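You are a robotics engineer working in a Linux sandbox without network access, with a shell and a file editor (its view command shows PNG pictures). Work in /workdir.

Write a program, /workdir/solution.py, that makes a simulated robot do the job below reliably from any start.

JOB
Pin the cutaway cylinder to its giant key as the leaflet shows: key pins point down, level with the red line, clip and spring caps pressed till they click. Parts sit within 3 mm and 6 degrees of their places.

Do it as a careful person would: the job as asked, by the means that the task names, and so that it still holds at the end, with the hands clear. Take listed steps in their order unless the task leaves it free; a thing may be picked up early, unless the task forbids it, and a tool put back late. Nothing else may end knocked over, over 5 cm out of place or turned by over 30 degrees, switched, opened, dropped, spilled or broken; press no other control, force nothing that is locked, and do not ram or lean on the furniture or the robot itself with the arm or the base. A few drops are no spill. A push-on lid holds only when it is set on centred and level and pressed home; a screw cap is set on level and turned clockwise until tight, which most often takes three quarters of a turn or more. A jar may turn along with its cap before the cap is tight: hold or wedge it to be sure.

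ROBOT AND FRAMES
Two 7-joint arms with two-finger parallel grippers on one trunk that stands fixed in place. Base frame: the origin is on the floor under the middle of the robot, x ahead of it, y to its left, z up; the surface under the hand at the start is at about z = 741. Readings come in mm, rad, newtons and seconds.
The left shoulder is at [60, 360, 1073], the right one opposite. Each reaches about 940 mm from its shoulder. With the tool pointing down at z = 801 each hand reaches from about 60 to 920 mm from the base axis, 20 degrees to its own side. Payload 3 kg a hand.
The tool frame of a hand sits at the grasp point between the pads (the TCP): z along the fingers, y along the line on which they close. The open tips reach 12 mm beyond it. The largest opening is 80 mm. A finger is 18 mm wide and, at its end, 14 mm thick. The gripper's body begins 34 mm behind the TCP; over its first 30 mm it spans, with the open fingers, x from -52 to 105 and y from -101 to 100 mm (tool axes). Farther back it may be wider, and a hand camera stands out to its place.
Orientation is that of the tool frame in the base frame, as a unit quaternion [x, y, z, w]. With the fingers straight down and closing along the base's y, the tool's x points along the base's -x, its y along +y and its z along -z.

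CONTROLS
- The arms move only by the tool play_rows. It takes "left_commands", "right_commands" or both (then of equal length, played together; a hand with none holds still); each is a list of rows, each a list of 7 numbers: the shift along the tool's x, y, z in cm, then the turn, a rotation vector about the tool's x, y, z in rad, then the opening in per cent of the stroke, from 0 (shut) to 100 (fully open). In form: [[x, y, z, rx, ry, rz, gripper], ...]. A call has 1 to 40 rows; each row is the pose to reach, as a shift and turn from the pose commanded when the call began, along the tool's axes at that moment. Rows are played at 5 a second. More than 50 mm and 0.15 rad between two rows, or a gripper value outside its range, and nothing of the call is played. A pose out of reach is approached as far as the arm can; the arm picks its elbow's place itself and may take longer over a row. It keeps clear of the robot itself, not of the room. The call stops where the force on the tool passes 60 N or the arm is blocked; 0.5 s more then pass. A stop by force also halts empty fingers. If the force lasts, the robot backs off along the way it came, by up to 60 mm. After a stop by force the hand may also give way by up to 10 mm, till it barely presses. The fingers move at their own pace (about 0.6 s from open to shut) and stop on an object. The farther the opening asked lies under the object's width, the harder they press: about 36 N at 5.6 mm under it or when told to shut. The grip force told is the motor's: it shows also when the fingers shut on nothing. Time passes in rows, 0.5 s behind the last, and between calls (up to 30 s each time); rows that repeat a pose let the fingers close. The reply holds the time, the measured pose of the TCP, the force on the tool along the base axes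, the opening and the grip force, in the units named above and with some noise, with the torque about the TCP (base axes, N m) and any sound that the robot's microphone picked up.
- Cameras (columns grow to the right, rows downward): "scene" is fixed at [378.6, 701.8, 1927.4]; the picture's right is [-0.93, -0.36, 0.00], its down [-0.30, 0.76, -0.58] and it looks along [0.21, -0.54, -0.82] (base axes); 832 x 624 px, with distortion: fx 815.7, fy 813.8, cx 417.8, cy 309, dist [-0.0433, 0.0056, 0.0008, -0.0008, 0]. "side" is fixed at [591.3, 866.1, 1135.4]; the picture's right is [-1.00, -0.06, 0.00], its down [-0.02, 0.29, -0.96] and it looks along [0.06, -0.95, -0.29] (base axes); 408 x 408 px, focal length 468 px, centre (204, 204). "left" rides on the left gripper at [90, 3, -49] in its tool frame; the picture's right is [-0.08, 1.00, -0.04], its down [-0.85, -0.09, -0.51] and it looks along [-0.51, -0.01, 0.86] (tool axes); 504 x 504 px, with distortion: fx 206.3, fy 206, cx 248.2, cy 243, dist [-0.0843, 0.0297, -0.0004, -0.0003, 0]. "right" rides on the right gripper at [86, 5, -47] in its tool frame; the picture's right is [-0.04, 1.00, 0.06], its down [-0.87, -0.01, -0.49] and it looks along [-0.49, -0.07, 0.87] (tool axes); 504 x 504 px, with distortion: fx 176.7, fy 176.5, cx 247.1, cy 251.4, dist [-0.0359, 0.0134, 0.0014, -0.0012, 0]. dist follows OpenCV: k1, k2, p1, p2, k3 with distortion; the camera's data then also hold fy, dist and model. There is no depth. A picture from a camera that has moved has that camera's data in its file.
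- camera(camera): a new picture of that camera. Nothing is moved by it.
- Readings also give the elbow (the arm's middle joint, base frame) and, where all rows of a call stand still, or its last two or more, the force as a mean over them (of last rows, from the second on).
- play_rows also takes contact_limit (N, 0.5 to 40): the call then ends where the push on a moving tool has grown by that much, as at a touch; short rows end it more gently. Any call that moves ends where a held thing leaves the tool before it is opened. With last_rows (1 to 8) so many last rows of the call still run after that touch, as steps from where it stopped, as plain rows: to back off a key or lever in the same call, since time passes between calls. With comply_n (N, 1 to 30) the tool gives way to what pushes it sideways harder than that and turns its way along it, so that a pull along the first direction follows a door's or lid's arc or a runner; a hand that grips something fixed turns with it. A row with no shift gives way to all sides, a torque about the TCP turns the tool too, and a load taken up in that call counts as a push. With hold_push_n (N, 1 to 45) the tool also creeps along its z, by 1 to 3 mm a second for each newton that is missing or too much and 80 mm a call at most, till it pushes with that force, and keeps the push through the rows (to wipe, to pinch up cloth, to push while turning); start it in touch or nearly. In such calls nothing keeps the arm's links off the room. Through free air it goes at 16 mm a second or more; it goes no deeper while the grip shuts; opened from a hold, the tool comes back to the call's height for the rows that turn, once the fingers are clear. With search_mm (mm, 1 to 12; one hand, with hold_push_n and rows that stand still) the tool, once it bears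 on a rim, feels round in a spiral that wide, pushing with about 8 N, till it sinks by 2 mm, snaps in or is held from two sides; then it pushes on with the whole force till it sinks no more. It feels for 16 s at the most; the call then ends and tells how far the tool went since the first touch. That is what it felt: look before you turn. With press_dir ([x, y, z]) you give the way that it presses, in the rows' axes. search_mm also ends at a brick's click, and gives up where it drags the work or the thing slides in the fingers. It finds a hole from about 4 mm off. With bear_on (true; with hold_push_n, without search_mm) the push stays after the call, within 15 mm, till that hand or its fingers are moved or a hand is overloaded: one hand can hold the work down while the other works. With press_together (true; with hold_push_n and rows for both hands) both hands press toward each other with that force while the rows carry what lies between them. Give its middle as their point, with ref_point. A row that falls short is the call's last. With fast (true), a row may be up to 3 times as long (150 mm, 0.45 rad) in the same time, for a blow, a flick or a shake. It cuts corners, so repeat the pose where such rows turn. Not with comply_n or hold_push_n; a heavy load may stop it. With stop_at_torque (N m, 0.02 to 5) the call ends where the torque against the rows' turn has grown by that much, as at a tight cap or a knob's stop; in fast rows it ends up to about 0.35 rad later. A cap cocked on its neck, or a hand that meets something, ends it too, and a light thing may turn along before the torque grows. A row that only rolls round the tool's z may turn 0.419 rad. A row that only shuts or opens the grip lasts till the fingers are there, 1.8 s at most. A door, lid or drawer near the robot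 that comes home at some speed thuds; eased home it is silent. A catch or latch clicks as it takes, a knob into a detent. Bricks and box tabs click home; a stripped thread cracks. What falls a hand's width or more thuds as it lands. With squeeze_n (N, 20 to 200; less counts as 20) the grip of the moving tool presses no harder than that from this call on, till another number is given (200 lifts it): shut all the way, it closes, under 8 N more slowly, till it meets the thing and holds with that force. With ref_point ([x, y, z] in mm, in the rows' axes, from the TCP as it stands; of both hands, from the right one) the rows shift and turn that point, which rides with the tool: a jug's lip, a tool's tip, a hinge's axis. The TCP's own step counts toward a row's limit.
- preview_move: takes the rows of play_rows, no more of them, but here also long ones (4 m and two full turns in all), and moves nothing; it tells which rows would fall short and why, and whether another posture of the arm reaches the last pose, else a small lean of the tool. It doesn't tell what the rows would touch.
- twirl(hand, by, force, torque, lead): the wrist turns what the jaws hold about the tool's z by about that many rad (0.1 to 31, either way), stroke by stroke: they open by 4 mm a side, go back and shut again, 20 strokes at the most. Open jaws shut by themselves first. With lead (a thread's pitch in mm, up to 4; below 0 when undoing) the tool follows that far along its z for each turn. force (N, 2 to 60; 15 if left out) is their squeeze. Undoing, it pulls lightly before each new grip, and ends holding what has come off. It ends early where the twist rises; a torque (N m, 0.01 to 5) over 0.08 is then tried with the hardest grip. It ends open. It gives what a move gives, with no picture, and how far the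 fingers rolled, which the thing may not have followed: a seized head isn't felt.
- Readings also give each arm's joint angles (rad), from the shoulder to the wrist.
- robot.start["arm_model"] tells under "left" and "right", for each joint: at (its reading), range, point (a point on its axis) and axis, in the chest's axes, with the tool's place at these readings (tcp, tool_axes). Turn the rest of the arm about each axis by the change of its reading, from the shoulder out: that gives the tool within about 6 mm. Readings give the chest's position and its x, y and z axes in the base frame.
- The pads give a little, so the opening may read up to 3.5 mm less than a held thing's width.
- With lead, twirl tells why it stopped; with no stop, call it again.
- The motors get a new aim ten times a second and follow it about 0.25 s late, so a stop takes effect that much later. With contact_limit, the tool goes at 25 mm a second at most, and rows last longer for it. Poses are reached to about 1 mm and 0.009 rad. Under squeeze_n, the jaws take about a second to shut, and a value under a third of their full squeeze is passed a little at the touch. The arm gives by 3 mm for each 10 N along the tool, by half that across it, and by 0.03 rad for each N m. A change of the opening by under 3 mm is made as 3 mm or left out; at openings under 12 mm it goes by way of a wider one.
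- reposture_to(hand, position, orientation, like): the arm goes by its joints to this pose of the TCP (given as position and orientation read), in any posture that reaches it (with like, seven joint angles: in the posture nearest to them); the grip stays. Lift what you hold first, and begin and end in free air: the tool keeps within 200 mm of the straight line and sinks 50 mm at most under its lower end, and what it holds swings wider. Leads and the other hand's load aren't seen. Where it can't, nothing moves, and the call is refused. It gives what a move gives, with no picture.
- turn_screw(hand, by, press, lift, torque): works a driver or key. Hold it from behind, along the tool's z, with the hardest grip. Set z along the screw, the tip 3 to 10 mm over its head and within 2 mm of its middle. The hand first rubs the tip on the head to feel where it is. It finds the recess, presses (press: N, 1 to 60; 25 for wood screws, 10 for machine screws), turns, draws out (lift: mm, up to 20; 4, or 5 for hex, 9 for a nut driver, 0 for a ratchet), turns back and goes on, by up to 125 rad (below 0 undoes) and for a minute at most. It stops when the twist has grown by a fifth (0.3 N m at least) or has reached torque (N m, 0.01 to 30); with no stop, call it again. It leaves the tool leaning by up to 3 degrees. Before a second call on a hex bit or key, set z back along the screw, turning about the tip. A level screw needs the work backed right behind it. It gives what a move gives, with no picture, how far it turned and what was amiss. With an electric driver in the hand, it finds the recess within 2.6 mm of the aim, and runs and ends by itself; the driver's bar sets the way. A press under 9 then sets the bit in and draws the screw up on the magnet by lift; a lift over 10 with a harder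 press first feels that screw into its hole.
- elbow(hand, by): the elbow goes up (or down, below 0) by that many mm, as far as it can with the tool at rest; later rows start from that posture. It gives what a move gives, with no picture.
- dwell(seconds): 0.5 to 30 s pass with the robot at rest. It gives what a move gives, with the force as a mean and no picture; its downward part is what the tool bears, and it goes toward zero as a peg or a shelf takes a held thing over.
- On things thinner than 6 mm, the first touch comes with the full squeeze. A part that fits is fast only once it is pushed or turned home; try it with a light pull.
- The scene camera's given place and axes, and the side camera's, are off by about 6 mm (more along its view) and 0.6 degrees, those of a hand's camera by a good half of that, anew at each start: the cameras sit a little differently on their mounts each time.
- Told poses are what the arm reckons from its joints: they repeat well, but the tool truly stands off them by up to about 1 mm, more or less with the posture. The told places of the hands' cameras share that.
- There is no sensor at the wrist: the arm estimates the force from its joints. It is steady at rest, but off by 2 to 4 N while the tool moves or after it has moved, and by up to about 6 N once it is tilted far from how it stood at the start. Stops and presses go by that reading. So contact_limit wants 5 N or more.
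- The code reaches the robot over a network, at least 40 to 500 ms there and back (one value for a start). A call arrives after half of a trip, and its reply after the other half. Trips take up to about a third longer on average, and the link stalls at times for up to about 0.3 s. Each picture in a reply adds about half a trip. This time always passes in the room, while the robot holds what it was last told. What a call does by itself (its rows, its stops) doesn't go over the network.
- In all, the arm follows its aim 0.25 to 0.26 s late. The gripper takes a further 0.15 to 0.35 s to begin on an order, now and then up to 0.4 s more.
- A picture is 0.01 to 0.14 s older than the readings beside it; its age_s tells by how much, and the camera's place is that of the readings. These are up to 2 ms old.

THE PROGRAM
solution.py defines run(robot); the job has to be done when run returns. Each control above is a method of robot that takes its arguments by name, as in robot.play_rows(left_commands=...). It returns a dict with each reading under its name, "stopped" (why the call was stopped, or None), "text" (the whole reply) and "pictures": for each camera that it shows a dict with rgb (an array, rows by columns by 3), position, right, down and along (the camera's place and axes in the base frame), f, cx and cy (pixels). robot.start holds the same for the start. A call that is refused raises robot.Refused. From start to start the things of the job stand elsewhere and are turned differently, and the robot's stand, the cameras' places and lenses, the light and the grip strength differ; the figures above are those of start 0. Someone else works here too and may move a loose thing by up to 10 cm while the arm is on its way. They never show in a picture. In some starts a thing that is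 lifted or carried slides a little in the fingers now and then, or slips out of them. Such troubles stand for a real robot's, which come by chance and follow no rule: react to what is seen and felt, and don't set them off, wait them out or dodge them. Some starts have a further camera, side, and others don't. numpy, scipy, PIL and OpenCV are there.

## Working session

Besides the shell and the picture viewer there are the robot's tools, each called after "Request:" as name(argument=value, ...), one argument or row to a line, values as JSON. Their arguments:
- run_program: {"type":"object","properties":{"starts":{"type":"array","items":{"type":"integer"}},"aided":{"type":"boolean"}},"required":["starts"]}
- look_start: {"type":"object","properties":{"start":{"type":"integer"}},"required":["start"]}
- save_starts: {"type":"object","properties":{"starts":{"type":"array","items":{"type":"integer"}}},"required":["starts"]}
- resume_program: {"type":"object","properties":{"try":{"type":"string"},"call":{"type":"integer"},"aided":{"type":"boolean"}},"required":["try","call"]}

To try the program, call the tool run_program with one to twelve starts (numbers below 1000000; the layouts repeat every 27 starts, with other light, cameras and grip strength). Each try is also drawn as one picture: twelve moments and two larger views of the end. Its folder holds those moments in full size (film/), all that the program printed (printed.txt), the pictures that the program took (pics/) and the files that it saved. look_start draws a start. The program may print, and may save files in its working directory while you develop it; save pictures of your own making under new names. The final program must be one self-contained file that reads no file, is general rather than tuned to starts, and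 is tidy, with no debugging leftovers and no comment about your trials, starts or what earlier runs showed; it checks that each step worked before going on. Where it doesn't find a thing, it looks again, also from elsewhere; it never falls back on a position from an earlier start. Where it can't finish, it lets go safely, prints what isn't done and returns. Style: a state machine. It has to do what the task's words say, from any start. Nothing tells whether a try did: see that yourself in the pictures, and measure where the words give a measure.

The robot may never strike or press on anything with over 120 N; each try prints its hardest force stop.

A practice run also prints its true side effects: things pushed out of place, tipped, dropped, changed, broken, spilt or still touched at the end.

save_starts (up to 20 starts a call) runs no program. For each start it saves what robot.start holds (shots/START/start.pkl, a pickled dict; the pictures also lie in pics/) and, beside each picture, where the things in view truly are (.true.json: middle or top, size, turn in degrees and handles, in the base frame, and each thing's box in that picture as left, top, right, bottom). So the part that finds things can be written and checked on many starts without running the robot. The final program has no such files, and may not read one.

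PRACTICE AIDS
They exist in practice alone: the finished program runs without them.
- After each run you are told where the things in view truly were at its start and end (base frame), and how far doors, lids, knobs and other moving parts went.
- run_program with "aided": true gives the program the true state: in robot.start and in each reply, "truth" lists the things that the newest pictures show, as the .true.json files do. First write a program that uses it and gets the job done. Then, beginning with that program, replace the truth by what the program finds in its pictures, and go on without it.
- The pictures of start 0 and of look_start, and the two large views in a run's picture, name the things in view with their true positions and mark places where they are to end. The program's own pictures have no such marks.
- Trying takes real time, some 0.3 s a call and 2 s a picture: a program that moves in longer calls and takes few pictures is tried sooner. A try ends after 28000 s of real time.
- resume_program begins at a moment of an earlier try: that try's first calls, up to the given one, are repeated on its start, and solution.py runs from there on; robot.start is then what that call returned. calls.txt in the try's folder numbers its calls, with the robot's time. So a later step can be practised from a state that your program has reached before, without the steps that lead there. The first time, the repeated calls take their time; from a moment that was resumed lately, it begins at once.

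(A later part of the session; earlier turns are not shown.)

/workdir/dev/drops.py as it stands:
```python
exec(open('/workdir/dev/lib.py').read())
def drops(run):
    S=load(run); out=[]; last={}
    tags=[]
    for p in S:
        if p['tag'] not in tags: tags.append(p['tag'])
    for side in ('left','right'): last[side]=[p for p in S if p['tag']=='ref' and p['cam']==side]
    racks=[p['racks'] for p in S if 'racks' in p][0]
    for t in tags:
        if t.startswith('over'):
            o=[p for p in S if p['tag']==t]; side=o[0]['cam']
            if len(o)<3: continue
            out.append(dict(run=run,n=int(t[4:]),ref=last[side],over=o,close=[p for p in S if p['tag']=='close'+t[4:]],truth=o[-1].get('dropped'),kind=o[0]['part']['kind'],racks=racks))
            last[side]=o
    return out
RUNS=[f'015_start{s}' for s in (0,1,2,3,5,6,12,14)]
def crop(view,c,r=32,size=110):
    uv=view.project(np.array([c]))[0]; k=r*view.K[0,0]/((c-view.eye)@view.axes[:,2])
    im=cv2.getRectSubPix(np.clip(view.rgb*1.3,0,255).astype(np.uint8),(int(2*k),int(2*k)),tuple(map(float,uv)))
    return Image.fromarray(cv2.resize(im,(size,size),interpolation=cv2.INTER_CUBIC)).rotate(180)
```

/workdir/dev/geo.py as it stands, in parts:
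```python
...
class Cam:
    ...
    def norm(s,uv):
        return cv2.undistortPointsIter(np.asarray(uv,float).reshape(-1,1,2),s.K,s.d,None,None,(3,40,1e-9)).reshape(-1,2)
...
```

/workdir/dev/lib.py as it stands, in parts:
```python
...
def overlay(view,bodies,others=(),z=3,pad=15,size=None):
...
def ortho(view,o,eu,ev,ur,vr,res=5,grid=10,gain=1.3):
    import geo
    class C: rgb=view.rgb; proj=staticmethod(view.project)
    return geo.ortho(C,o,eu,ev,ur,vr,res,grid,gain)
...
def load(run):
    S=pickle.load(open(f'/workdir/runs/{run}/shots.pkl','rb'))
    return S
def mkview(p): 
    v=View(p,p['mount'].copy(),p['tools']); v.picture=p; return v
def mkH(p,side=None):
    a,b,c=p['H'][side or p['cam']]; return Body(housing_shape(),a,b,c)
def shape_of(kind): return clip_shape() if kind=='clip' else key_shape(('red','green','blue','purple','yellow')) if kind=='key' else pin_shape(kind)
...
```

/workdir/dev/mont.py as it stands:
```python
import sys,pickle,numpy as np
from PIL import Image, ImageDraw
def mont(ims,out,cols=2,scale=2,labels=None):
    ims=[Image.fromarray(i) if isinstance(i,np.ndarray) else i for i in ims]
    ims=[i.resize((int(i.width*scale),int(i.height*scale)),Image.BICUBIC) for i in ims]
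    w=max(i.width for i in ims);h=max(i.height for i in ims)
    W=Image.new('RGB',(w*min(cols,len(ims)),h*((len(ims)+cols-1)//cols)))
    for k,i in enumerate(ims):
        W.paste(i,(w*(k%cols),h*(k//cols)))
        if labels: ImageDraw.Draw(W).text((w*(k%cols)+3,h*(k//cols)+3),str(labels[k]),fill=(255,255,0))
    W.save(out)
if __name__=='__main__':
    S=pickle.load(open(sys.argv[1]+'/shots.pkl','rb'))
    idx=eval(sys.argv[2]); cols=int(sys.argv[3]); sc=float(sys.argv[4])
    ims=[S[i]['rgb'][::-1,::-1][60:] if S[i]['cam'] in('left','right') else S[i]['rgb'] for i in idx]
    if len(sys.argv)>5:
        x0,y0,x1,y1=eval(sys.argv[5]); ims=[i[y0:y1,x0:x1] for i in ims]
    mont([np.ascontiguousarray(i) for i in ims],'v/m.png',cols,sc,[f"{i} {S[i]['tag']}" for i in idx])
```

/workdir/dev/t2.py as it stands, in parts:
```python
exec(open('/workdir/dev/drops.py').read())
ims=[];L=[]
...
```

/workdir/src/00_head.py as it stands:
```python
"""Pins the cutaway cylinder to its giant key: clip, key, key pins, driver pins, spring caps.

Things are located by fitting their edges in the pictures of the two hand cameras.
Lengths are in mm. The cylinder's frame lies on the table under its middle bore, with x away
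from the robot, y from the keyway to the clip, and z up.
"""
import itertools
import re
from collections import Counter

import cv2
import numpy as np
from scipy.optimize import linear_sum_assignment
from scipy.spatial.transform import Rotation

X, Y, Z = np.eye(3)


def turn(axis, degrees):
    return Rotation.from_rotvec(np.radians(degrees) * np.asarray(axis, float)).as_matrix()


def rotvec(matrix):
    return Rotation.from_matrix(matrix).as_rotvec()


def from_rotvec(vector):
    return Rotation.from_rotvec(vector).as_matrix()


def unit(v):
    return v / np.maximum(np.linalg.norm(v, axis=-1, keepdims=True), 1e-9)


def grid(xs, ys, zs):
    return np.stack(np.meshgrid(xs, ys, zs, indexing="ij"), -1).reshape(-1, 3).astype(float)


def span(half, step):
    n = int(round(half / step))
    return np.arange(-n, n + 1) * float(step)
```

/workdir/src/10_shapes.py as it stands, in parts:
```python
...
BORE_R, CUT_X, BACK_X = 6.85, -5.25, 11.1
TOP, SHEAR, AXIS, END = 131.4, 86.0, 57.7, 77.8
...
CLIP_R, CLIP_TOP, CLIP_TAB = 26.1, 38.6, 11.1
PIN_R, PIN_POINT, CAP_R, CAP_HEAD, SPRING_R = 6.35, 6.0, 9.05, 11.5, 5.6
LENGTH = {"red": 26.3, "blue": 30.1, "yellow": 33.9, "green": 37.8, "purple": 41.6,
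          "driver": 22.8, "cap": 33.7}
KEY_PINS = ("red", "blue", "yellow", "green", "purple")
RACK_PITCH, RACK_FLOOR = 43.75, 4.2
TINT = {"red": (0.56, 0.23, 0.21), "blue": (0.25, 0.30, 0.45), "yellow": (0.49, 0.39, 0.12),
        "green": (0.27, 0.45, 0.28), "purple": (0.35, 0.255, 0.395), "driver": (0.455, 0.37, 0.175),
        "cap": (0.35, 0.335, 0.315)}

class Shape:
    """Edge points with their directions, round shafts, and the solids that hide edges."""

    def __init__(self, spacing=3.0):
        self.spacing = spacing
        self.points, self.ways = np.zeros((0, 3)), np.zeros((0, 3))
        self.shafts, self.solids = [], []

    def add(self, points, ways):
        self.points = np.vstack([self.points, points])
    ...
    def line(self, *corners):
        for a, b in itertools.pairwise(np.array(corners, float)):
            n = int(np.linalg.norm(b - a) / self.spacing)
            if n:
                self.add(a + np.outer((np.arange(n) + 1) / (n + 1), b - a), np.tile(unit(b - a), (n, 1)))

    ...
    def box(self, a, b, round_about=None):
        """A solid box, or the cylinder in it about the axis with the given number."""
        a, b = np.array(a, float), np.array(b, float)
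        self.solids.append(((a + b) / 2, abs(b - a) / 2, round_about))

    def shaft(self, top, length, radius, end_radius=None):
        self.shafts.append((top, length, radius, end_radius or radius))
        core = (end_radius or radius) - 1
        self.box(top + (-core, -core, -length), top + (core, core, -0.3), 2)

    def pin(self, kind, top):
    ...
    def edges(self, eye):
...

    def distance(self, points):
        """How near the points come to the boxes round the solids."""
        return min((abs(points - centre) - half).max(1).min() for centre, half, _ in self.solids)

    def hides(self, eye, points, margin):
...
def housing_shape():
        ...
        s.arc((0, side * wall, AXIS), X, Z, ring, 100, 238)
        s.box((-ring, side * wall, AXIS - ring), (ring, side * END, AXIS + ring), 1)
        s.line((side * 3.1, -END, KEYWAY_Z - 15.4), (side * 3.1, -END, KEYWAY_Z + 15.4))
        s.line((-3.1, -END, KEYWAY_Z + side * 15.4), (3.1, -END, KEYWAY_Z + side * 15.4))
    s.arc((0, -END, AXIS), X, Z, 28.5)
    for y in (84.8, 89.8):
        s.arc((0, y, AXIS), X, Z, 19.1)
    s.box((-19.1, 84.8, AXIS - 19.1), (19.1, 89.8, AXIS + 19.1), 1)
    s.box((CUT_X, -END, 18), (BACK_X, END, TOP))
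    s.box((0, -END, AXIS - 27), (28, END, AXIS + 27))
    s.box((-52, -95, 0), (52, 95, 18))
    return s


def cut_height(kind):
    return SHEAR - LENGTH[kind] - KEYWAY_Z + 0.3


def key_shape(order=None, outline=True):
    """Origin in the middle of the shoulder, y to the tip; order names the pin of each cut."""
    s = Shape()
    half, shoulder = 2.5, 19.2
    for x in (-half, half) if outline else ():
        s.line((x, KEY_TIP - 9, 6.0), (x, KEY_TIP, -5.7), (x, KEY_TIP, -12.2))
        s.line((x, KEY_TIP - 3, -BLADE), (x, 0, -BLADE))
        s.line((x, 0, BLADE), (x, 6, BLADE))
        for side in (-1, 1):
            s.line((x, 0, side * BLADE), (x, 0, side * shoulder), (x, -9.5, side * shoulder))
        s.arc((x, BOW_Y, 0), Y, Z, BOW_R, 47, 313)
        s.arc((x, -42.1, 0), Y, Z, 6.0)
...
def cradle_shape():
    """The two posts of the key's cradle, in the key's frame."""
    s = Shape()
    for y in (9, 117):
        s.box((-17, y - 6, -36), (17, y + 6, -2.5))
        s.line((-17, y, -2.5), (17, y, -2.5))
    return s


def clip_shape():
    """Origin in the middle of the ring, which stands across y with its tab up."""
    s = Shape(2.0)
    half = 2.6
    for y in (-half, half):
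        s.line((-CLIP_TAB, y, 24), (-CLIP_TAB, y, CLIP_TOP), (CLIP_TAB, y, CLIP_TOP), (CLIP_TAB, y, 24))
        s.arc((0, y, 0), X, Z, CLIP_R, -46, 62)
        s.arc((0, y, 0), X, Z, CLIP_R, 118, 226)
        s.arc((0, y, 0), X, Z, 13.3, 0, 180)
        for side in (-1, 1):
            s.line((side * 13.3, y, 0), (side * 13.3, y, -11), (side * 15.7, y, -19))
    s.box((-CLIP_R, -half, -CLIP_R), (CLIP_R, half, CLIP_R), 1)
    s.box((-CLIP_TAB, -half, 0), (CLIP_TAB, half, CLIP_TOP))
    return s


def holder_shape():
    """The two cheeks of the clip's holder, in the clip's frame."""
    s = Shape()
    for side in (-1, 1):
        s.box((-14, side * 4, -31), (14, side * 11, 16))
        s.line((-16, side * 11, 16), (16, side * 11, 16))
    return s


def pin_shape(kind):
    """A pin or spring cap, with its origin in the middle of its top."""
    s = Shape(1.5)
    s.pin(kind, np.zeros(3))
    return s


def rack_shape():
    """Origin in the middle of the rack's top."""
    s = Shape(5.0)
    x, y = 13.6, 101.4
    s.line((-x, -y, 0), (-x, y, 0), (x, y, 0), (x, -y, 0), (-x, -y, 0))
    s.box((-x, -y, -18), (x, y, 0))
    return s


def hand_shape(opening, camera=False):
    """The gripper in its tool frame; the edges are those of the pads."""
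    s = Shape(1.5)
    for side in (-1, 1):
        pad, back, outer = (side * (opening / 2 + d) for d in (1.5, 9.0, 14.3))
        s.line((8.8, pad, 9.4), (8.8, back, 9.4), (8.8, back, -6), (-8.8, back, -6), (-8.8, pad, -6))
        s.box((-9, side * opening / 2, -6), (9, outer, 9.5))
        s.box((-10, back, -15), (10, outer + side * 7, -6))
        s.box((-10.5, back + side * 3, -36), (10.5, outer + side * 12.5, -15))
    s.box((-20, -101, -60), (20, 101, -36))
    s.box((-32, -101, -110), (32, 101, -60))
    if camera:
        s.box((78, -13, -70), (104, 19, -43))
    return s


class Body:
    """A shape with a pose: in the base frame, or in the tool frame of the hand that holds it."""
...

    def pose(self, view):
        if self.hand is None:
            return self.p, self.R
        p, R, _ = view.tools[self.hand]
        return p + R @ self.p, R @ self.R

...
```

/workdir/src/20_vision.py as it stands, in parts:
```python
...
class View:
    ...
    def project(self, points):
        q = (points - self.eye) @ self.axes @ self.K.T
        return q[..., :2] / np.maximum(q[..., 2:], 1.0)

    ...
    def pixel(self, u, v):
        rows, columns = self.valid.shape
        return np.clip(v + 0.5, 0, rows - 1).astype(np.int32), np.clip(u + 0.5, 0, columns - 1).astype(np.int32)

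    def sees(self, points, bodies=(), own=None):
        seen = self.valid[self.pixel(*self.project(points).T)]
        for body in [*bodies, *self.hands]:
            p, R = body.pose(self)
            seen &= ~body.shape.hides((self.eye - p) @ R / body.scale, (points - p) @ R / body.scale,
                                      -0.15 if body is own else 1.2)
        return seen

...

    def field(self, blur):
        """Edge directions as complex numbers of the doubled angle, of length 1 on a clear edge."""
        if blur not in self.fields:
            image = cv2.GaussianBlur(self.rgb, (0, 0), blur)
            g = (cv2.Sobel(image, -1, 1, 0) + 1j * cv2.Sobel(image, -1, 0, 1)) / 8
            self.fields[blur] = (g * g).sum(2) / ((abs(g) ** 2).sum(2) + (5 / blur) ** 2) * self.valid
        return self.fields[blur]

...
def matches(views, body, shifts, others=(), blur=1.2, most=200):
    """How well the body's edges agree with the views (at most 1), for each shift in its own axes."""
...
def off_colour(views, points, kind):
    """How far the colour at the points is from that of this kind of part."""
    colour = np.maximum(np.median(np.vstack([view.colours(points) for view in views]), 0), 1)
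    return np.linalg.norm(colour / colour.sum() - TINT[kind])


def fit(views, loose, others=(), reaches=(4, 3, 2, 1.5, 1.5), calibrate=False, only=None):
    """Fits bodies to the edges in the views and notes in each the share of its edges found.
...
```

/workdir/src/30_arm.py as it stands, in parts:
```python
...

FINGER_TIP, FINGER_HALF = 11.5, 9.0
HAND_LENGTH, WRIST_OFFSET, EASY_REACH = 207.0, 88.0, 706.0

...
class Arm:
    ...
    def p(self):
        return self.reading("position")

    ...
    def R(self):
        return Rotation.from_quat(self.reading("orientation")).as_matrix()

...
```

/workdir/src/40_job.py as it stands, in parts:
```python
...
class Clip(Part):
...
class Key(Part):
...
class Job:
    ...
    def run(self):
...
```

View /workdir/v/m.png

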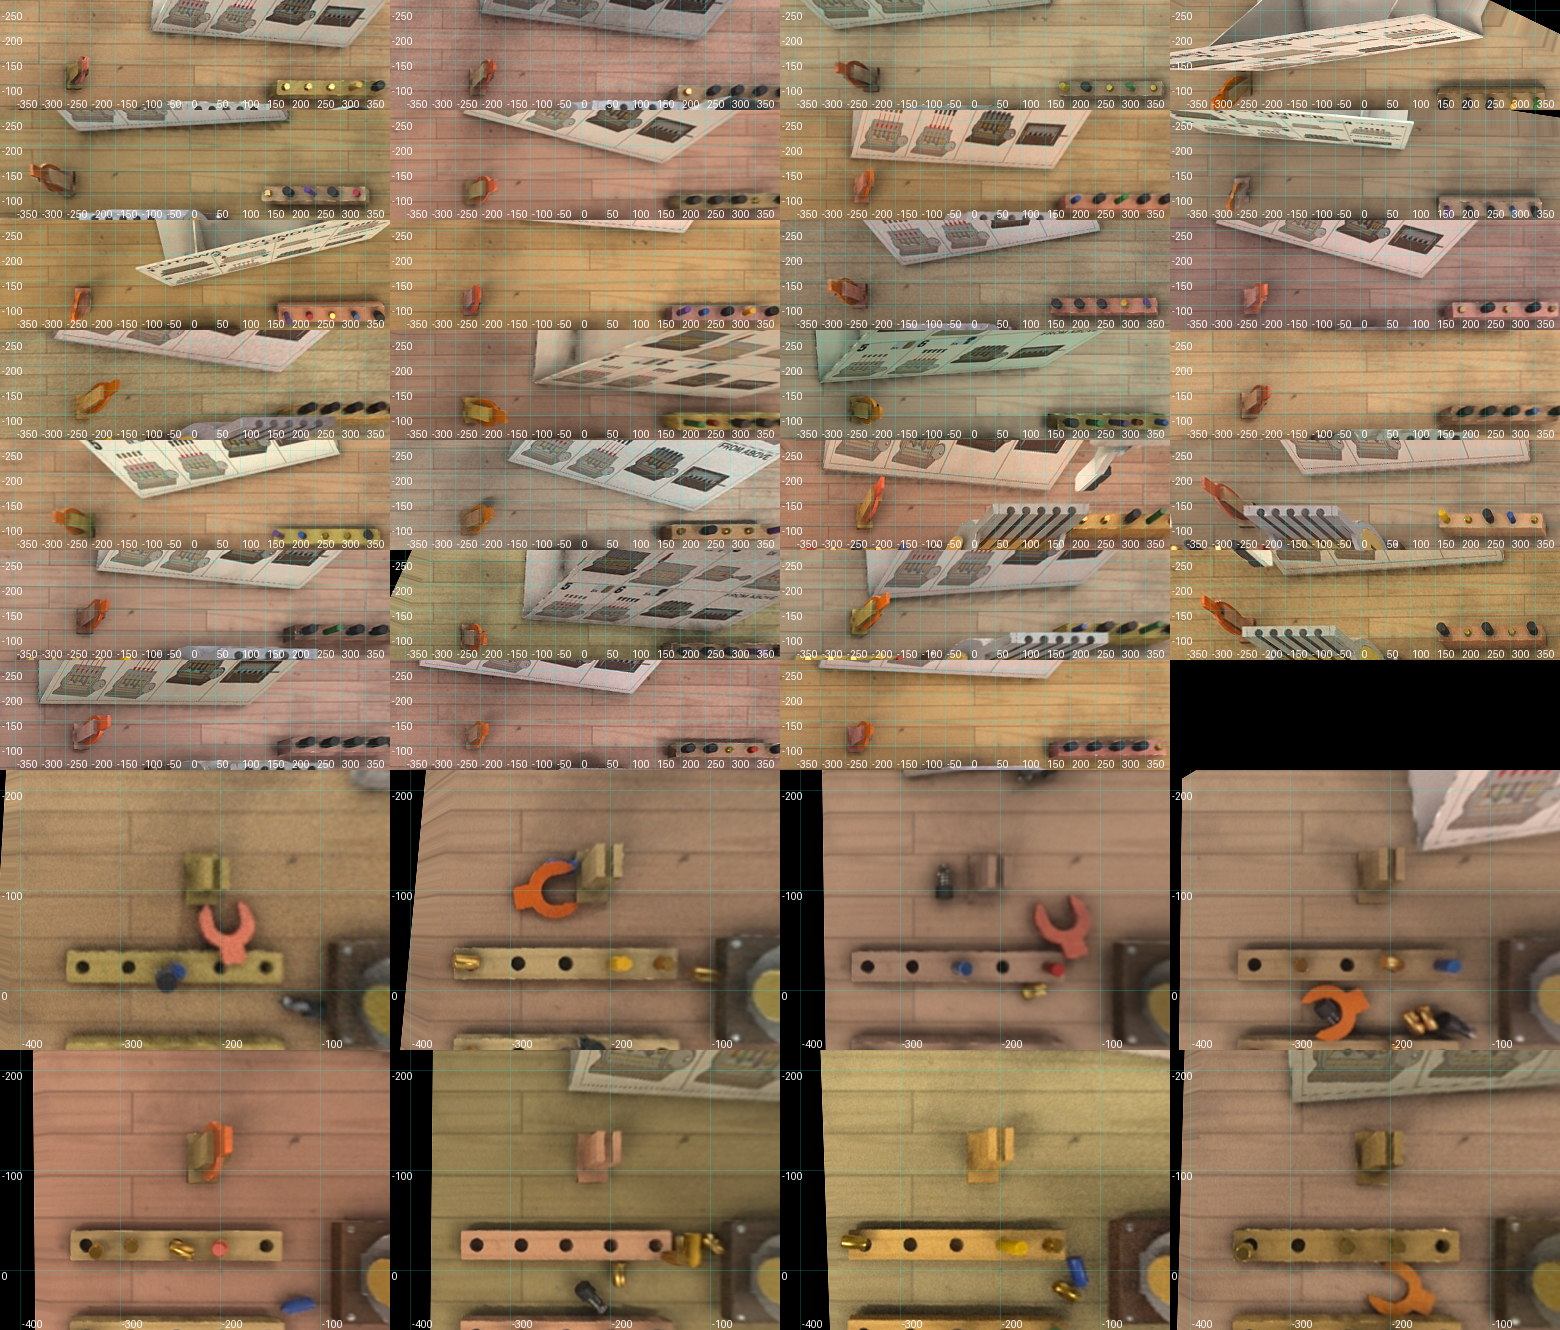

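```bash
cd /workdir && cp -r src src_v1 && python3 - <<'E'
import re
def sub(f,a,b):
    s=open(f).read(); assert s.count(a)==1,(f,a,s.count(a)); open(f,'w').write(s.replace(a,b))
f='src/00_head.py'
sub(f,"from collections import Counter\n","from collections import Counter\nfrom functools import cache\n")
f='src/10_shapes.py'
sub(f,'''        "cap": (0.35, 0.335, 0.315)}''','''        "cap": (0.35, 0.335, 0.315), "clip": (0.57, 0.28, 0.15)}''')
sub(f,'''    """Edge points with their directions, round shafts, and the solids that hide edges."""''','''    """Edge points with their directions, round shafts, solids, and core points that show the colour."""''')
sub(f,"self.shafts, self.solids = [], []","self.shafts, self.solids, self.core = [], [], None")
sub(f,'''        core = (end_radius or radius) - 1
        self.box(top + (-core, -core, -length), top + (core, core, -0.3), 2)''','''        inner = (end_radius or radius) - 1
        self.box(top + (-inner, -inner, -length), top + (inner, inner, -0.3), 2)''')
sub(f,'''    def distance(self, points):
        """How near the points come to the boxes round the solids."""
        return min((abs(points - centre) - half).max(1).min() for centre, half, _ in self.solids)
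''','''    def skin(self, step):
        """Points all over the solids, at most step apart."""
        patches = []
        for centre, half, axis in self.solids:
            ticks = [np.linspace(-1, 1, int(2 * h / step) + 2) for h in half]
            cube = np.vstack([grid(*ticks[:i], [-1, 1], *ticks[i + 1:]) for i in range(3)])
            if axis is not None:
                across = np.arange(3) != axis
                cube[:, across] = unit(cube[:, across]) * abs(cube[:, across]).max(1, keepdims=True)
            patches.append(centre + cube * half)
        return np.vstack(patches)
''')
sub(f,"    s.box((CUT_X, -END, 18), (BACK_X, END, TOP))\n    s.box((0, -END, AXIS - 27), (28, END, AXIS + 27))\n    s.box((-52, -95, 0), (52, 95, 18))",
"    s.box((CUT_X, -END, 17), (BACK_X, END, TOP))\n    for x, z in ((28, 27), (37, 13)):\n        s.box((0, -END, AXIS - z), (x, END, AXIS + z))\n    s.box((-50, -94, 0), (50, 94, 17))")
sub(f,'''    """The two posts of the key's cradle, in the key's frame."""
    s = Shape()
    for y in (9, 117):
        s.box((-17, y - 6, -36), (17, y + 6, -2.5))
        s.line((-17, y, -2.5), (17, y, -2.5))''','''    """The key's cradle, in the key's frame."""
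    s = Shape()
    s.box((-15, 3, -36), (15, 123, -30))
    for y in (9, 117):
        s.box((-17, y - 6, -36), (17, y + 6, -2.5))''')
sub(f,'''    s.box((-CLIP_TAB, -half, 0), (CLIP_TAB, half, CLIP_TOP))
''','''    s.box((-CLIP_TAB, -half, 0), (CLIP_TAB, half, CLIP_TOP))
    s.core = np.vstack([[turn(Y, a) @ Z * 20 for a in span(120, 15)], grid([-5, 5], [0], [27, 33])])
''')
sub(f,'''    """The two cheeks of the clip's holder, in the clip's frame."""
    s = Shape()
    for side in (-1, 1):
        s.box((-14, side * 4, -31), (14, side * 11, 16))
        s.line((-16, side * 11, 16), (16, side * 11, 16))''','''    """The clip's holder, in the clip's frame."""
    s = Shape()
    s.box((-29, -16, -31), (29, 16, -26))
    for side in (-1, 1):
        s.box((-14, side * 4, -31), (14, side * 11, 16))''')
sub(f,'''    s.pin(kind, np.zeros(3))
''','''    s.pin(kind, np.zeros(3))
    spread, depth = (5, CAP_HEAD) if kind == "cap" else (2.5, LENGTH[kind])
    s.core = grid([-spread, spread], [-spread, spread], -np.linspace(2, depth - 2, 5))
''')
sub(f,'''def hand_shape(opening, camera=False):''','''def hand_shape(opening):''')
sub(f,'''    if camera:
        s.box((78, -13, -70), (104, 19, -43))
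    return s
''','''    return s


@cache
def hand_bulk(opening):
    """Points on the fingers and, with some room to spare, on the gripper's body, camera and wrist."""
    fingers, rest = Shape(), Shape()
    for side in (-1, 1):
        inner, outer = side * opening / 2, side * (opening / 2 + 14.3)
        fingers.box((-FINGER_HALF, inner, -5), (FINGER_HALF, outer, FINGER_TIP))
        fingers.box((-10, inner, -14), (10, outer + side * 7, -5))
        fingers.box((-11, inner, -34), (11, outer + side * 12.5, -14))
    for corners in (((-22, -103, -60), (22, 103, -31)), ((-32, -104, -110), (32, 104, -58)),
                    ((-56, -28, -92), (-20, 28, -41)), ((30, -14, -98), (80, 14, -62)),
                    ((70, -20, -88), (113, 25, -40)), ((-52, -52, -260), (52, 52, -98))):
        rest.box(*corners)
    return np.vstack([fingers.skin(3), rest.skin(7)])
''')
sub(f,"RACK_PITCH, RACK_FLOOR = 43.75, 4.2\n","RACK_PITCH, RACK_FLOOR = 43.75, 4.2\nFINGER_TIP, FINGER_HALF = 11.5, 9.0\n")
sub('src/30_arm.py',"FINGER_TIP, FINGER_HALF = 11.5, 9.0\n","")
sub(f,'''def rack_shape():''','''def rack_shape(height):''')
sub(f,"s.box((-x, -y, -18), (x, y, 0))","s.box((-x, -y, -height), (x, y, 0))")
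sub(f,'''    def pose(self, view):''','''    def placed(self, points):
        return self.p + self.scale * points @ self.R.T

    def local(self, points):
        """The points along this body's axes, in true mm."""
        return (points - self.p) @ self.R

    def pose(self, view):''')
open(f,'a').write('''

class Relief:
    """How high things stand on the table, mm by mm, each grown sideways by 2 mm.

    The leaflet counts as a slope that begins at x = leaflet.
    """

    CORNER, SIZE = (-450, -650), (800, 1300)

    def __init__(self, housing, bodies, leaflet):
        self.frame, self.bodies = housing, [housing, *bodies]
        heights = np.zeros(self.SIZE, np.float32)
        for body in self.bodies:
            np.maximum.at(heights, *self.cells(body.placed(body.shape.skin(2))))
        self.heights = cv2.dilate(heights, cv2.getStructuringElement(cv2.MORPH_ELLIPSE, (5, 5)))
        x, y = (np.arange(n) + first for n, first in zip(self.SIZE, self.CORNER))
        self.heights = np.maximum(self.heights, np.outer(4 * (x - leaflet), abs(y) < 350))

    def cells(self, points):
        local = self.frame.local(points)
        index = np.clip(local[:, :2] - self.CORNER + 0.5, 0, np.subtract(self.SIZE, 1)).astype(int)
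        return tuple(index.T), local[:, 2]

    def room(self, points):
        """How far each point is above what stands beneath it."""
        cells, z = self.cells(points)
        return z - self.heights[cells]
''')
f='src/20_vision.py'
sub(f,'''    def field(self, blur):''','''    def likeness(self, kind):
        """For each pixel, how much more it is coloured like this kind of part than like the table (0 to 1)."""
        def tint(rgb):
            return rgb / np.maximum(rgb.sum(-1, keepdims=True), 1)

        table = np.median(self.smooth[:len(self.smooth) // 2].reshape(-1, 3), 0)
        if kind == "cap":
            return np.clip(2 - 2.5 * self.smooth.max(2) / table.max(), 0, 1)
        plain, off = (np.linalg.norm(tint(self.smooth) - t, axis=2) ** 2 for t in (tint(table), TINT[kind]))
        return (plain / (plain + off + 1e-4) * np.exp(-off / 0.2 ** 2)).astype(np.float32)

    def read(self, image, points):
        uv = self.project(points)
        return image[self.pixel(uv[..., 0], uv[..., 1])]

    def change(self, earlier):
        """For each pixel, how clearly it differs from an earlier picture from the same pose (0 to 1)."""
        warp = self.K @ self.told_axes.T @ earlier.told_axes @ np.linalg.inv(self.K)
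        before = cv2.warpPerspective(earlier.smooth, warp, self.valid.shape[::-1], borderMode=cv2.BORDER_REPLICATE)
        now, before = (np.log(np.maximum(image, 0) + 15) for image in (self.smooth, before))
        before += np.median((now - before).reshape(-1, 3), 0)
        beyond = now - np.clip(now, cv2.erode(before, None), cv2.dilate(before, None))
        return np.minimum(np.linalg.norm(beyond, axis=2) / 0.3, 1)

    def field(self, blur):''')
E
cat > dev/t3.py <<'E'
exec(open('/workdir/dev/drops.py').read())
def world(d,p):
    H=mkH(p); HL,HR=mkH(p,'left'),mkH(p,'right')
    bodies=[Body(rack_shape(h),a,b,H.scale) for (a,b),h in zip(d['racks'],(21.8,18,14.6))]
    bodies+=[Body(holder_shape(),HL.p+HL.R@Clip.HOME,H.R,H.scale),Body(cradle_shape(),HR.p+HR.R@Key.HOME,H.R,H.scale)]
    bodies+=[Body(shape_of(k),a,b,H.scale) for k,a,b in p['parts']]
    return H,bodies
def places(views,refs,relief,kind):
    H=relief.frame
    points=H.p+grid(np.arange(-230,260,3),span(520,3),[0])@H.R.T
    points=points+np.outer(7-relief.room(points),Z)
    total,count=np.zeros(len(points)),np.zeros(len(points))
    for v,r in zip(views,refs):
        sign=cv2.GaussianBlur(v.change(r)*(0.15+v.likeness(kind)),(0,0),3)
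        seen=v.sees(points,relief.bodies)
        total+=seen*np.sqrt(v.read(sign,points)); count+=seen
    score=total/(count+0.7); out=[]
    for _ in range(4):
        i=score.argmax(); out.append((score[i],points[i])); score[np.linalg.norm(points-points[i],axis=1)<25]=0
    return out
def work(run):
    o=[]
    for d in drops(run):
        if d['kind']=='key': continue
        H,bodies=world(d,d['over'][0]); t=time.time()
        relief=Relief(H,bodies,400)
        c=places([mkview(p) for p in d['over']],[mkview(p) for p in d['ref']],relief,d['kind'])
        if d['truth'] and d['truth']['centre'][2]>500:
            e=[np.linalg.norm(q-d['truth']['centre']) for s,q in c]; i=int(np.argmin(e))
            o.append(f"{d['n']}{d['kind'][:3]} #{i} e{e[i]:.0f} {c[i][0]:.2f}/{c[1 if i==0 else 0][0]:.2f}")
        else: o.append(f"{d['n']}{d['kind'][:3]} none {c[0][0]:.2f}"+(str(H.local(c[0][1]).round().astype(int)) if d['kind']=='clip' else ''))
    return run[4:]+' '+' | '.join(o)+f' {time.time()-t:.1f}s'
if __name__=='__main__':
    import multiprocessing as mp
    cv2.setNumThreads(0)
    print('\n'.join(mp.Pool(4).map(work,RUNS)))
E
nproc; OMP_NUM_THREADS=1 OPENBLAS_NUM_THREADS=1 python3 dev/t3.py
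```

```text
2
start0 0dri #0 e4 0.63/0.62 | 1dri #0 e4 0.76/0.69 | 2cap #0 e11 0.80/0.57 | 3gre none 0.33 | 4dri none 0.59 | 5cap #1 e13 0.69/0.73 | 7cap #1 e9 0.85/0.85 | 8cap #1 e12 0.71/0.85 | 10cap #0 e9 0.82/0.56 | 11cli none 0.74[ 49 195   7] 2.5s
start1 0gre #0 e7 0.70/0.63 | 1cap #3 e13 0.56/0.75 | 2cap #0 e9 0.81/0.61 | 3dri #0 e7 0.65/0.31 | 4dri none 0.33 | 6blu #0 e4 0.66/0.30 | 7cap #0 e10 0.86/0.66 | 10dri #0 e5 0.71/0.47 | 11cli none 0.83[ 88 279   7] 2.7s
start2 0pur none 0.20 | 1cap #0 e10 0.78/0.53 | 2dri #0 e2 0.74/0.30 | 4gre #0 e2 0.76/0.33 | 5dri #0 e9 0.64/0.32 | 7dri #0 e1 0.58/0.38 | 8cap #0 e11 0.82/0.66 | 10cap #0 e8 0.85/0.58 | 11cli none 0.74[ 55 141   7] 2.5s
start3 0dri #0 e10 0.61/0.24 | 1cap #0 e11 0.84/0.57 | 2dri #0 e4 0.72/0.49 | 3pur #0 e3 0.75/0.58 | 4dri #0 e3 0.71/0.47 | 5dri #0 e6 0.64/0.33 | 6cap #0 e11 0.82/0.70 | 7red none 0.30 | 8cap #1 e12 0.70/0.86 | 10cap #2 e13 0.66/0.86 | 11cli none 0.80[ -5 252   7] 2.7s
start5 0cap #1 e13 0.66/0.76 | 1dri #0 e6 0.68/0.41 | 2cap #0 e13 0.84/0.63 | 3dri #0 e6 0.73/0.53 | 4blu #0 e1 0.81/0.31 | 5yel #0 e3 0.80/0.45 | 6pur #0 e6 0.75/0.65 | 7cap #0 e10 0.86/0.59 | 8dri #0 e7 0.64/0.36 | 9dri #0 e5 0.76/0.58 | 10red none 0.63 | 11cli none 0.33[100 222  53] 2.1s
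start6 0dri #0 e1 0.73/0.44 | 1cap #0 e11 0.83/0.70 | 2dri #0 e5 0.70/0.43 | 3red none 0.18 | 4gre #0 e2 0.73/0.32 | 6yel #0 e4 0.81/0.45 | 7dri #0 e3 0.58/0.43 | 9dri #0 e4 0.65/0.45 | 10dri #3 e18 0.47/0.72 | 11cli none 0.80[-179  189    7] 2.5s
start12 0dri #2 e232 0.41/0.77 | 1cap none 0.42 | 2cap none 0.32 | 3cap none 0.36 | 4pur none 0.41 | 5yel none 0.55 | 6cap #0 e8 0.77/0.49 | 7dri #1 e4 0.60/0.74 | 8gre #0 e3 0.65/0.33 | 9dri #1 e8 0.72/0.73 | 10blu #0 e2 0.81/0.31 | 11cli none 0.49[100 222  54] 1.2s
start14 0red #0 e5 0.70/0.35 | 1yel none 0.43 | 2cap #0 e12 0.84/0.66 | 3dri none 0.30 | 4dri #0 e8 0.58/0.36 | 5cap #0 e10 0.63/0.61 | 6cap #0 e11 0.85/0.54 | 7dri none 0.71 | 8dri #3 e3 0.42/0.69 | 11cli none 0.81[-29 174   7] 1.8s
```

```bash
cd /workdir && cat >> src/20_vision.py <<'E'


def recognise(views, body, kind, place, turns, others):
    """Moves the body to its likeliest pose near the place, from the turns given; tells how good that is."""
    maps = [cv2.GaussianBlur(view.likeness(kind), (0, 0), 2) for view in views]
    core = body.shape.core * body.scale

    def coloured(points):
        seen = np.array([view.sees(points, others) for view in views])
        return ((seen * [view.read(image, points) for view, image in zip(views, maps)]).sum(0) + 0.1) / (seen.sum(0) + 0.5)

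    room = coloured(place + grid(*[span(60, 2)] * 3)).reshape(61, 61, 61)
    shifts, guesses = grid(*[span(16, 2)] * 3), []
    for R in turns:
        cells = np.rint((shifts[:, None] + (core - core.mean(0)) @ R.T) / 2).astype(int) + 30
        scores = room[cells[..., 0], cells[..., 1], cells[..., 2]].mean(1)
        keep = np.argsort(-scores)[:500]
        guess = Body(body.shape, place - R @ core.mean(0), R, body.scale)
        scores = scores[keep] + 2 * matches(views, guess, shifts[keep] @ R, blur=1.8, most=50)
        guess.p += shifts[keep[scores.argmax()]]
        guesses.append((scores.max(), guess))
    fitted = []
    for _, guess in sorted(guesses, key=lambda g: -g[0])[:14]:
        fit(views, {guess: (4, 4, 4, 15, 15, 15 * (kind == "clip"))}, others, (5, 4, 3, 2, 1.5))
        edges = matches(views, guess, np.zeros((1, 3)), others)[0]
        fitted.append(((2 * edges + coloured(guess.placed(body.shape.core)).mean()) / 3, guess))
    score, best = max(fitted, key=lambda g: g[0])
    body.p, body.R = best.p, best.R
    return score
E
cat > dev/t4.py <<'E'
exec(open('/workdir/dev/t3.py').read().split('def places')[0])
def ways(step): return [turn(Z,a)@turn(Y,t) for t in range(0,181,step) for a in np.linspace(0,360,max(1,round(360/step*np.sin(np.radians(t)))),endpoint=False)]
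def work(run):
    o=[];ims=[];rng=np.random.default_rng(0)
    for d in drops(run):
        if d['kind'] in('key','clip') or len(d['close'])<3 or d['close'][0]['cam']!='left': continue
        H,bodies=world(d,d['close'][0]); t=time.time(); views=[mkview(p) for p in d['close']]; T=d['truth']; k=d['kind']
        b=Body(pin_shape(k),H.p,H.R,H.scale); others=[H,*bodies[:5]]
        s=recognise(views,b,k,T['centre']+6*unit(rng.normal(size=3)),ways(15),others)
        e=b.at(z=-LENGTH[k]/2)-T['centre']; tilt=np.degrees(np.arccos(b.R[2,2])); dt=tilt-T['tilt']
        if k=='driver': dt=min(dt,180-tilt-T['tilt'],key=abs)
        o.append(f"{d['n']}{k[:3]} {s:.2f} e{np.linalg.norm(e):.1f} {dt:.0f}")
        for v in views[:2]: ims.append((overlay(v,[b],others,size=(125,125),pad=10),f"{run[9:]}.{d['n']}"))
    return run[4:]+' '+' | '.join(o)+f' {time.time()-t:.1f}s',ims
if __name__=='__main__':
    import multiprocessing as mp
    cv2.setNumThreads(0)
    r=mp.Pool(2).map(work,RUNS); print('\n'.join(a for a,b in r)); ims=[i for a,b in r for i in b]
    mont([i for i,l in ims],'v/m.png',12,1,[l for i,l in ims])
E
time OMP_NUM_THREADS=1 OPENBLAS_NUM_THREADS=1 python3 dev/t4.py
```

```text
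start0 0dri 0.59 e0.6 -3 | 2cap 0.69 e1.9 -4 | 5cap 0.67 e1.0 1 | 8cap 0.57 e18.3 -69 | 10cap 0.71 e1.5 0 4.0s
start1 0gre 0.58 e0.6 -4 | 2cap 0.75 e1.1 1 | 3dri 0.53 e1.1 -1 | 6blu 0.70 e1.4 1 | 10dri 0.61 e2.2 42 3.9s
start2 2dri 0.58 e5.8 62 | 5dri 0.61 e1.9 0 | 7dri 0.55 e1.9 -2 | 10cap 0.57 e15.8 -55 3.8s
start3 0dri 0.51 e0.5 2 | 2dri 0.51 e1.1 -6 | 4dri 0.55 e0.9 4 | 5dri 0.51 e0.8 -2 | 8cap 0.48 e0.6 5 | 10cap 0.59 e0.8 3 3.9s
start5 1dri 0.52 e2.1 -4 | 4blu 0.72 e1.3 2 | 5yel 0.76 e1.5 3 | 6pur 0.61 e1.4 -2 | 7cap 0.60 e1.5 2 | 8dri 0.56 e1.4 3 | 9dri 0.64 e1.1 3 3.8s
start6 0dri 0.58 e2.9 38 | 1cap 0.60 e14.0 -68 | 2dri 0.59 e0.9 2 | 6yel 0.78 e0.6 6 | 7dri 0.54 e1.1 3 | 9dri 0.54 e1.2 4 | 10dri 0.53 e2.1 2 3.6s
start12 0dri 0.42 e29.5 0 | 7dri 0.40 e6.5 30 | 8gre 0.68 e0.6 -0 | 9dri 0.54 e9.4 64 | 10blu 0.72 e0.3 2 3.9s
start14 2cap 0.61 e16.0 -64 | 4dri 0.58 e0.8 2 | 5cap 0.59 e1.4 -2 | 6cap 0.60 e1.3 7 3.8s
real	1m25.747s
user	2m42.296s
sys	0m3.939s
```

View /workdir/v/m.png

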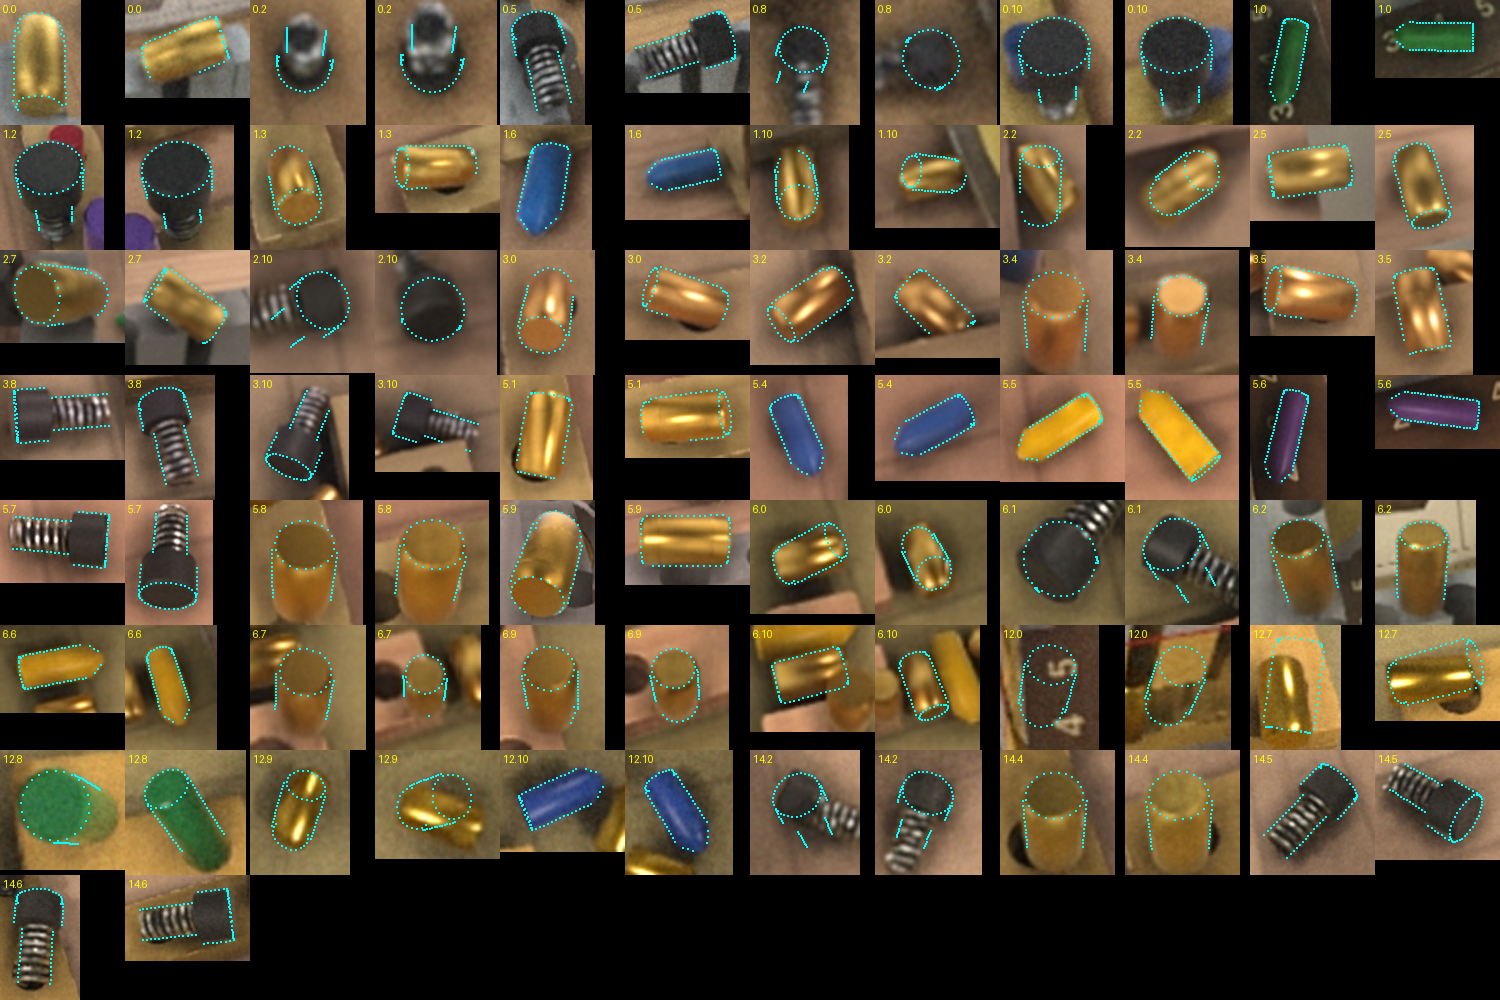

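```bash
cd /workdir && cat > dev/ed.py <<'E'
def sub(f,a,b):
    s=open(f).read(); assert s.count(a)==1,(f,a,s.count(a)); open(f,'w').write(s.replace(a,b))
def cut(f,a,b,new):
    s=open(f).read(); assert s.count(a)==1,(f,a,s.count(a)); i=s.index(a); j=s.index(b,i+1) if b else len(s); open(f,'w').write(s[:i]+new+s[j:])
HEAD,SH,VI,AR,JO='src/00_head.py','src/10_shapes.py','src/20_vision.py','src/30_arm.py','src/40_job.py'
E
python3 - <<'E'
exec(open('/workdir/dev/ed.py').read())
cut(VI,"def recognise(",None,'''def recognise(views, body, kind, place, relief):
    """Moves a part's body to its likeliest pose near the place, however it lies; tells how well that fits."""
    maps = [cv2.GaussianBlur(view.likeness(kind), (0, 0), 2) for view in views]
    middle, others = body.shape.core.mean(0) * body.scale, relief.bodies
    core, skin = body.shape.core * body.scale - middle, body.shape.skin(3)
    flat = kind == "clip"

    def coloured(points):
        seen = np.array([view.sees(points, others) for view in views])
        likeness = [view.read(image, points) for view, image in zip(views, maps)]
        return ((seen * likeness).sum(0) + 0.1) / (seen.sum(0) + 0.5)

    def unlikely(guess, rise=0.0):
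        """A part doesn't sink into the table, and is askew only where it leans on something."""
        low = relief.frame.local(guess.placed(skin))[:, 2].min() + rise
        askew = 0.2 < abs(guess.R[2, 2]) < 0.99 and not flat
        return 0.05 * np.maximum(-1.5 - low, 0) + askew * np.where(low < 6, 0.12, 0.02)

    colours = coloured(place + grid(*[span(60, 2)] * 3)).reshape(61, 61, 61)
    shifts, guesses = grid(*[span(24 if flat else 16, 2)] * 3), []
    for tilt in range(0, 91 if flat or kind == "driver" else 181, 15):
        bearings = np.linspace(0, 360, max(1, round(24 * np.sin(np.radians(tilt)))), endpoint=False)
        for bearing, roll in itertools.product(bearings[::1 + flat], range(0, 360, 20 if flat else 360)):
            R = turn(Z, bearing) @ turn(Y, tilt) @ turn(Z, roll) @ turn(X, 90 * flat)
            guess = Body(body.shape, place - R @ middle, R, body.scale)
            cells = np.rint((shifts[:, None] + core @ R.T) / 2).astype(int) + 30
            scores = colours[tuple(cells.T)].mean(0) / 3 - unlikely(guess, shifts[:, 2])
            keep = np.argsort(-scores)[:100 if flat else 600]
            scores = scores[keep] + matches(views, guess, shifts[keep] @ R, blur=1.6, most=60) / 1.5
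            guess.p += shifts[keep[scores.argmax()]]
            guesses.append((scores.max(), guess))
    fitted = []
    for _, guess in sorted(guesses, key=lambda g: -g[0])[:14]:
        fit(views, {guess: (3, 3, 3, 6, 6, 6 * flat)}, others, (5, 4, 3, 2, 1.5))
        edges = matches(views, guess, np.zeros((1, 3)), others)[0]
        fitted.append((edges / 1.5 + coloured(guess.placed(body.shape.core)).mean() / 3 - unlikely(guess), guess))
    score, best = max(fitted, key=lambda g: g[0])
    body.p, body.R = best.p, best.R
    return score
''')
sub('dev/t4.py',"ways(15),others)","Relief(H,bodies[:5],400))")
E
time OMP_NUM_THREADS=1 OPENBLAS_NUM_THREADS=1 python3 dev/t4.py
```

```text
start0 0dri 0.57 e0.5 -2 | 2cap 0.69 e1.9 -4 | 5cap 0.67 e1.1 2 | 8cap 0.50 e2.2 -0 | 10cap 0.71 e1.5 0 4.1s
start1 0gre 0.60 e1.0 9 | 2cap 0.75 e1.0 2 | 3dri 0.49 e2.2 23 | 6blu 0.70 e1.4 2 | 10dri 0.52 e3.2 -1 3.6s
start2 2dri 0.56 e2.0 -5 | 5dri 0.61 e1.9 2 | 7dri 0.52 e1.9 -2 | 10cap 0.57 e1.2 4 4.0s
start3 0dri 0.48 e0.6 3 | 2dri 0.49 e0.9 -1 | 4dri 0.54 e0.9 4 | 5dri 0.49 e0.8 -2 | 8cap 0.48 e0.6 6 | 10cap 0.56 e0.7 5 3.9s
start5 1dri 0.51 e2.1 -4 | 4blu 0.72 e1.0 8 | 5yel 0.76 e1.4 4 | 6pur 0.62 e1.5 -4 | 7cap 0.60 e1.5 2 | 8dri 0.56 e1.4 3 | 9dri 0.64 e1.0 -4 3.4s
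start6 0dri 0.58 e1.9 -1 | 1cap 0.57 e1.2 2 | 2dri 0.59 e1.0 2 | 6yel 0.78 e1.1 7 | 7dri 0.54 e0.6 3 | 9dri 0.54 e1.0 5 | 10dri 0.53 e1.9 -2 3.5s
start12 0dri 0.36 e25.1 -7 | 7dri 0.44 e2.1 -4 | 8gre 0.65 e0.6 0 | 9dri 0.52 e0.5 1 | 10blu 0.73 e0.4 4 3.9s
start14 2cap 0.59 e1.0 7 | 4dri 0.58 e0.8 2 | 5cap 0.59 e0.7 2 | 6cap 0.59 e1.5 7 3.7s
real	1m23.293s
user	2m37.972s
sys	0m3.313s
```

```bash
cd /workdir && cat > dev/t5.py <<'E'
exec(open('/workdir/dev/lib.py').read())
import collections
D=collections.defaultdict(list); ims=[]
for run in [f'014_start10{i}' for i in range(8)]:
    S=load(run)
    for i,p in enumerate(S):
        if p['tag'].startswith('check') and p['part']['kind'] in LENGTH:
            k=p['part']['kind']; W=mkH(p); top={"cap": TOP + CAP_HEAD, "driver": SHEAR + LENGTH["driver"]}.get(k, SHEAR); b=p['part']['bore']
            pts=np.array([W.at(-6,b+y,top-z) for y in (-1.5,0,1.5) for z in range(3,11)])
            v1,v0=mkview(p),mkview(S[i-2])
            D[k].append([off_colour([v1],pts,k),off_colour([v0],pts,k),v1.colours(pts).mean(),v0.colours(pts).mean()])
            if k=='yellow' or (k=='driver' and b==0):
                for v in (v0,v1): ims.append(ortho(v,W.at(-5.5,b,0),-W.R[:,1]*W.scale,-Z*W.scale,(-14,14),(-135,-40),res=2,grid=500))
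for k,v in D.items(): v=np.array(v); print(k,v.min(0),v.max(0))
print(np.array(D['yellow']).T.round(3))
mont(ims,'v/m.png',28,1)
E
python3 dev/t5.py
```

```text
blue [ 0.02  0.22 39.2  22.93] [ 0.04  0.31 45.82 36.93]
yellow [ 0.01  0.11 45.5  27.26] [ 0.08  0.18 61.8  36.43]
purple [ 0.01  0.15 35.35 21.9 ] [ 0.03  0.22 47.91 34.11]
green [ 0.02  0.15 35.94 19.62] [ 0.08  0.21 44.   35.07]
red [ 0.01  0.16 31.81 23.76] [ 0.08  0.2  43.05 34.44]
driver [ 0.    0.13 63.98 26.3 ] [  0.06   0.2  121.04  42.21]
cap [ 0.    0.   28.55 30.6 ] [  0.04   0.2   45.01 173.53]
[[ 0.05  0.03  0.08  0.01  0.02  0.02  0.07  0.07]
 [ 0.18  0.11  0.14  0.15  0.17  0.14  0.13  0.15]
 [45.5  60.53 52.55 52.64 60.69 61.8  53.71 51.97]
 [29.05 36.26 27.25 30.09 36.44 30.15 33.5  30.92]]
```

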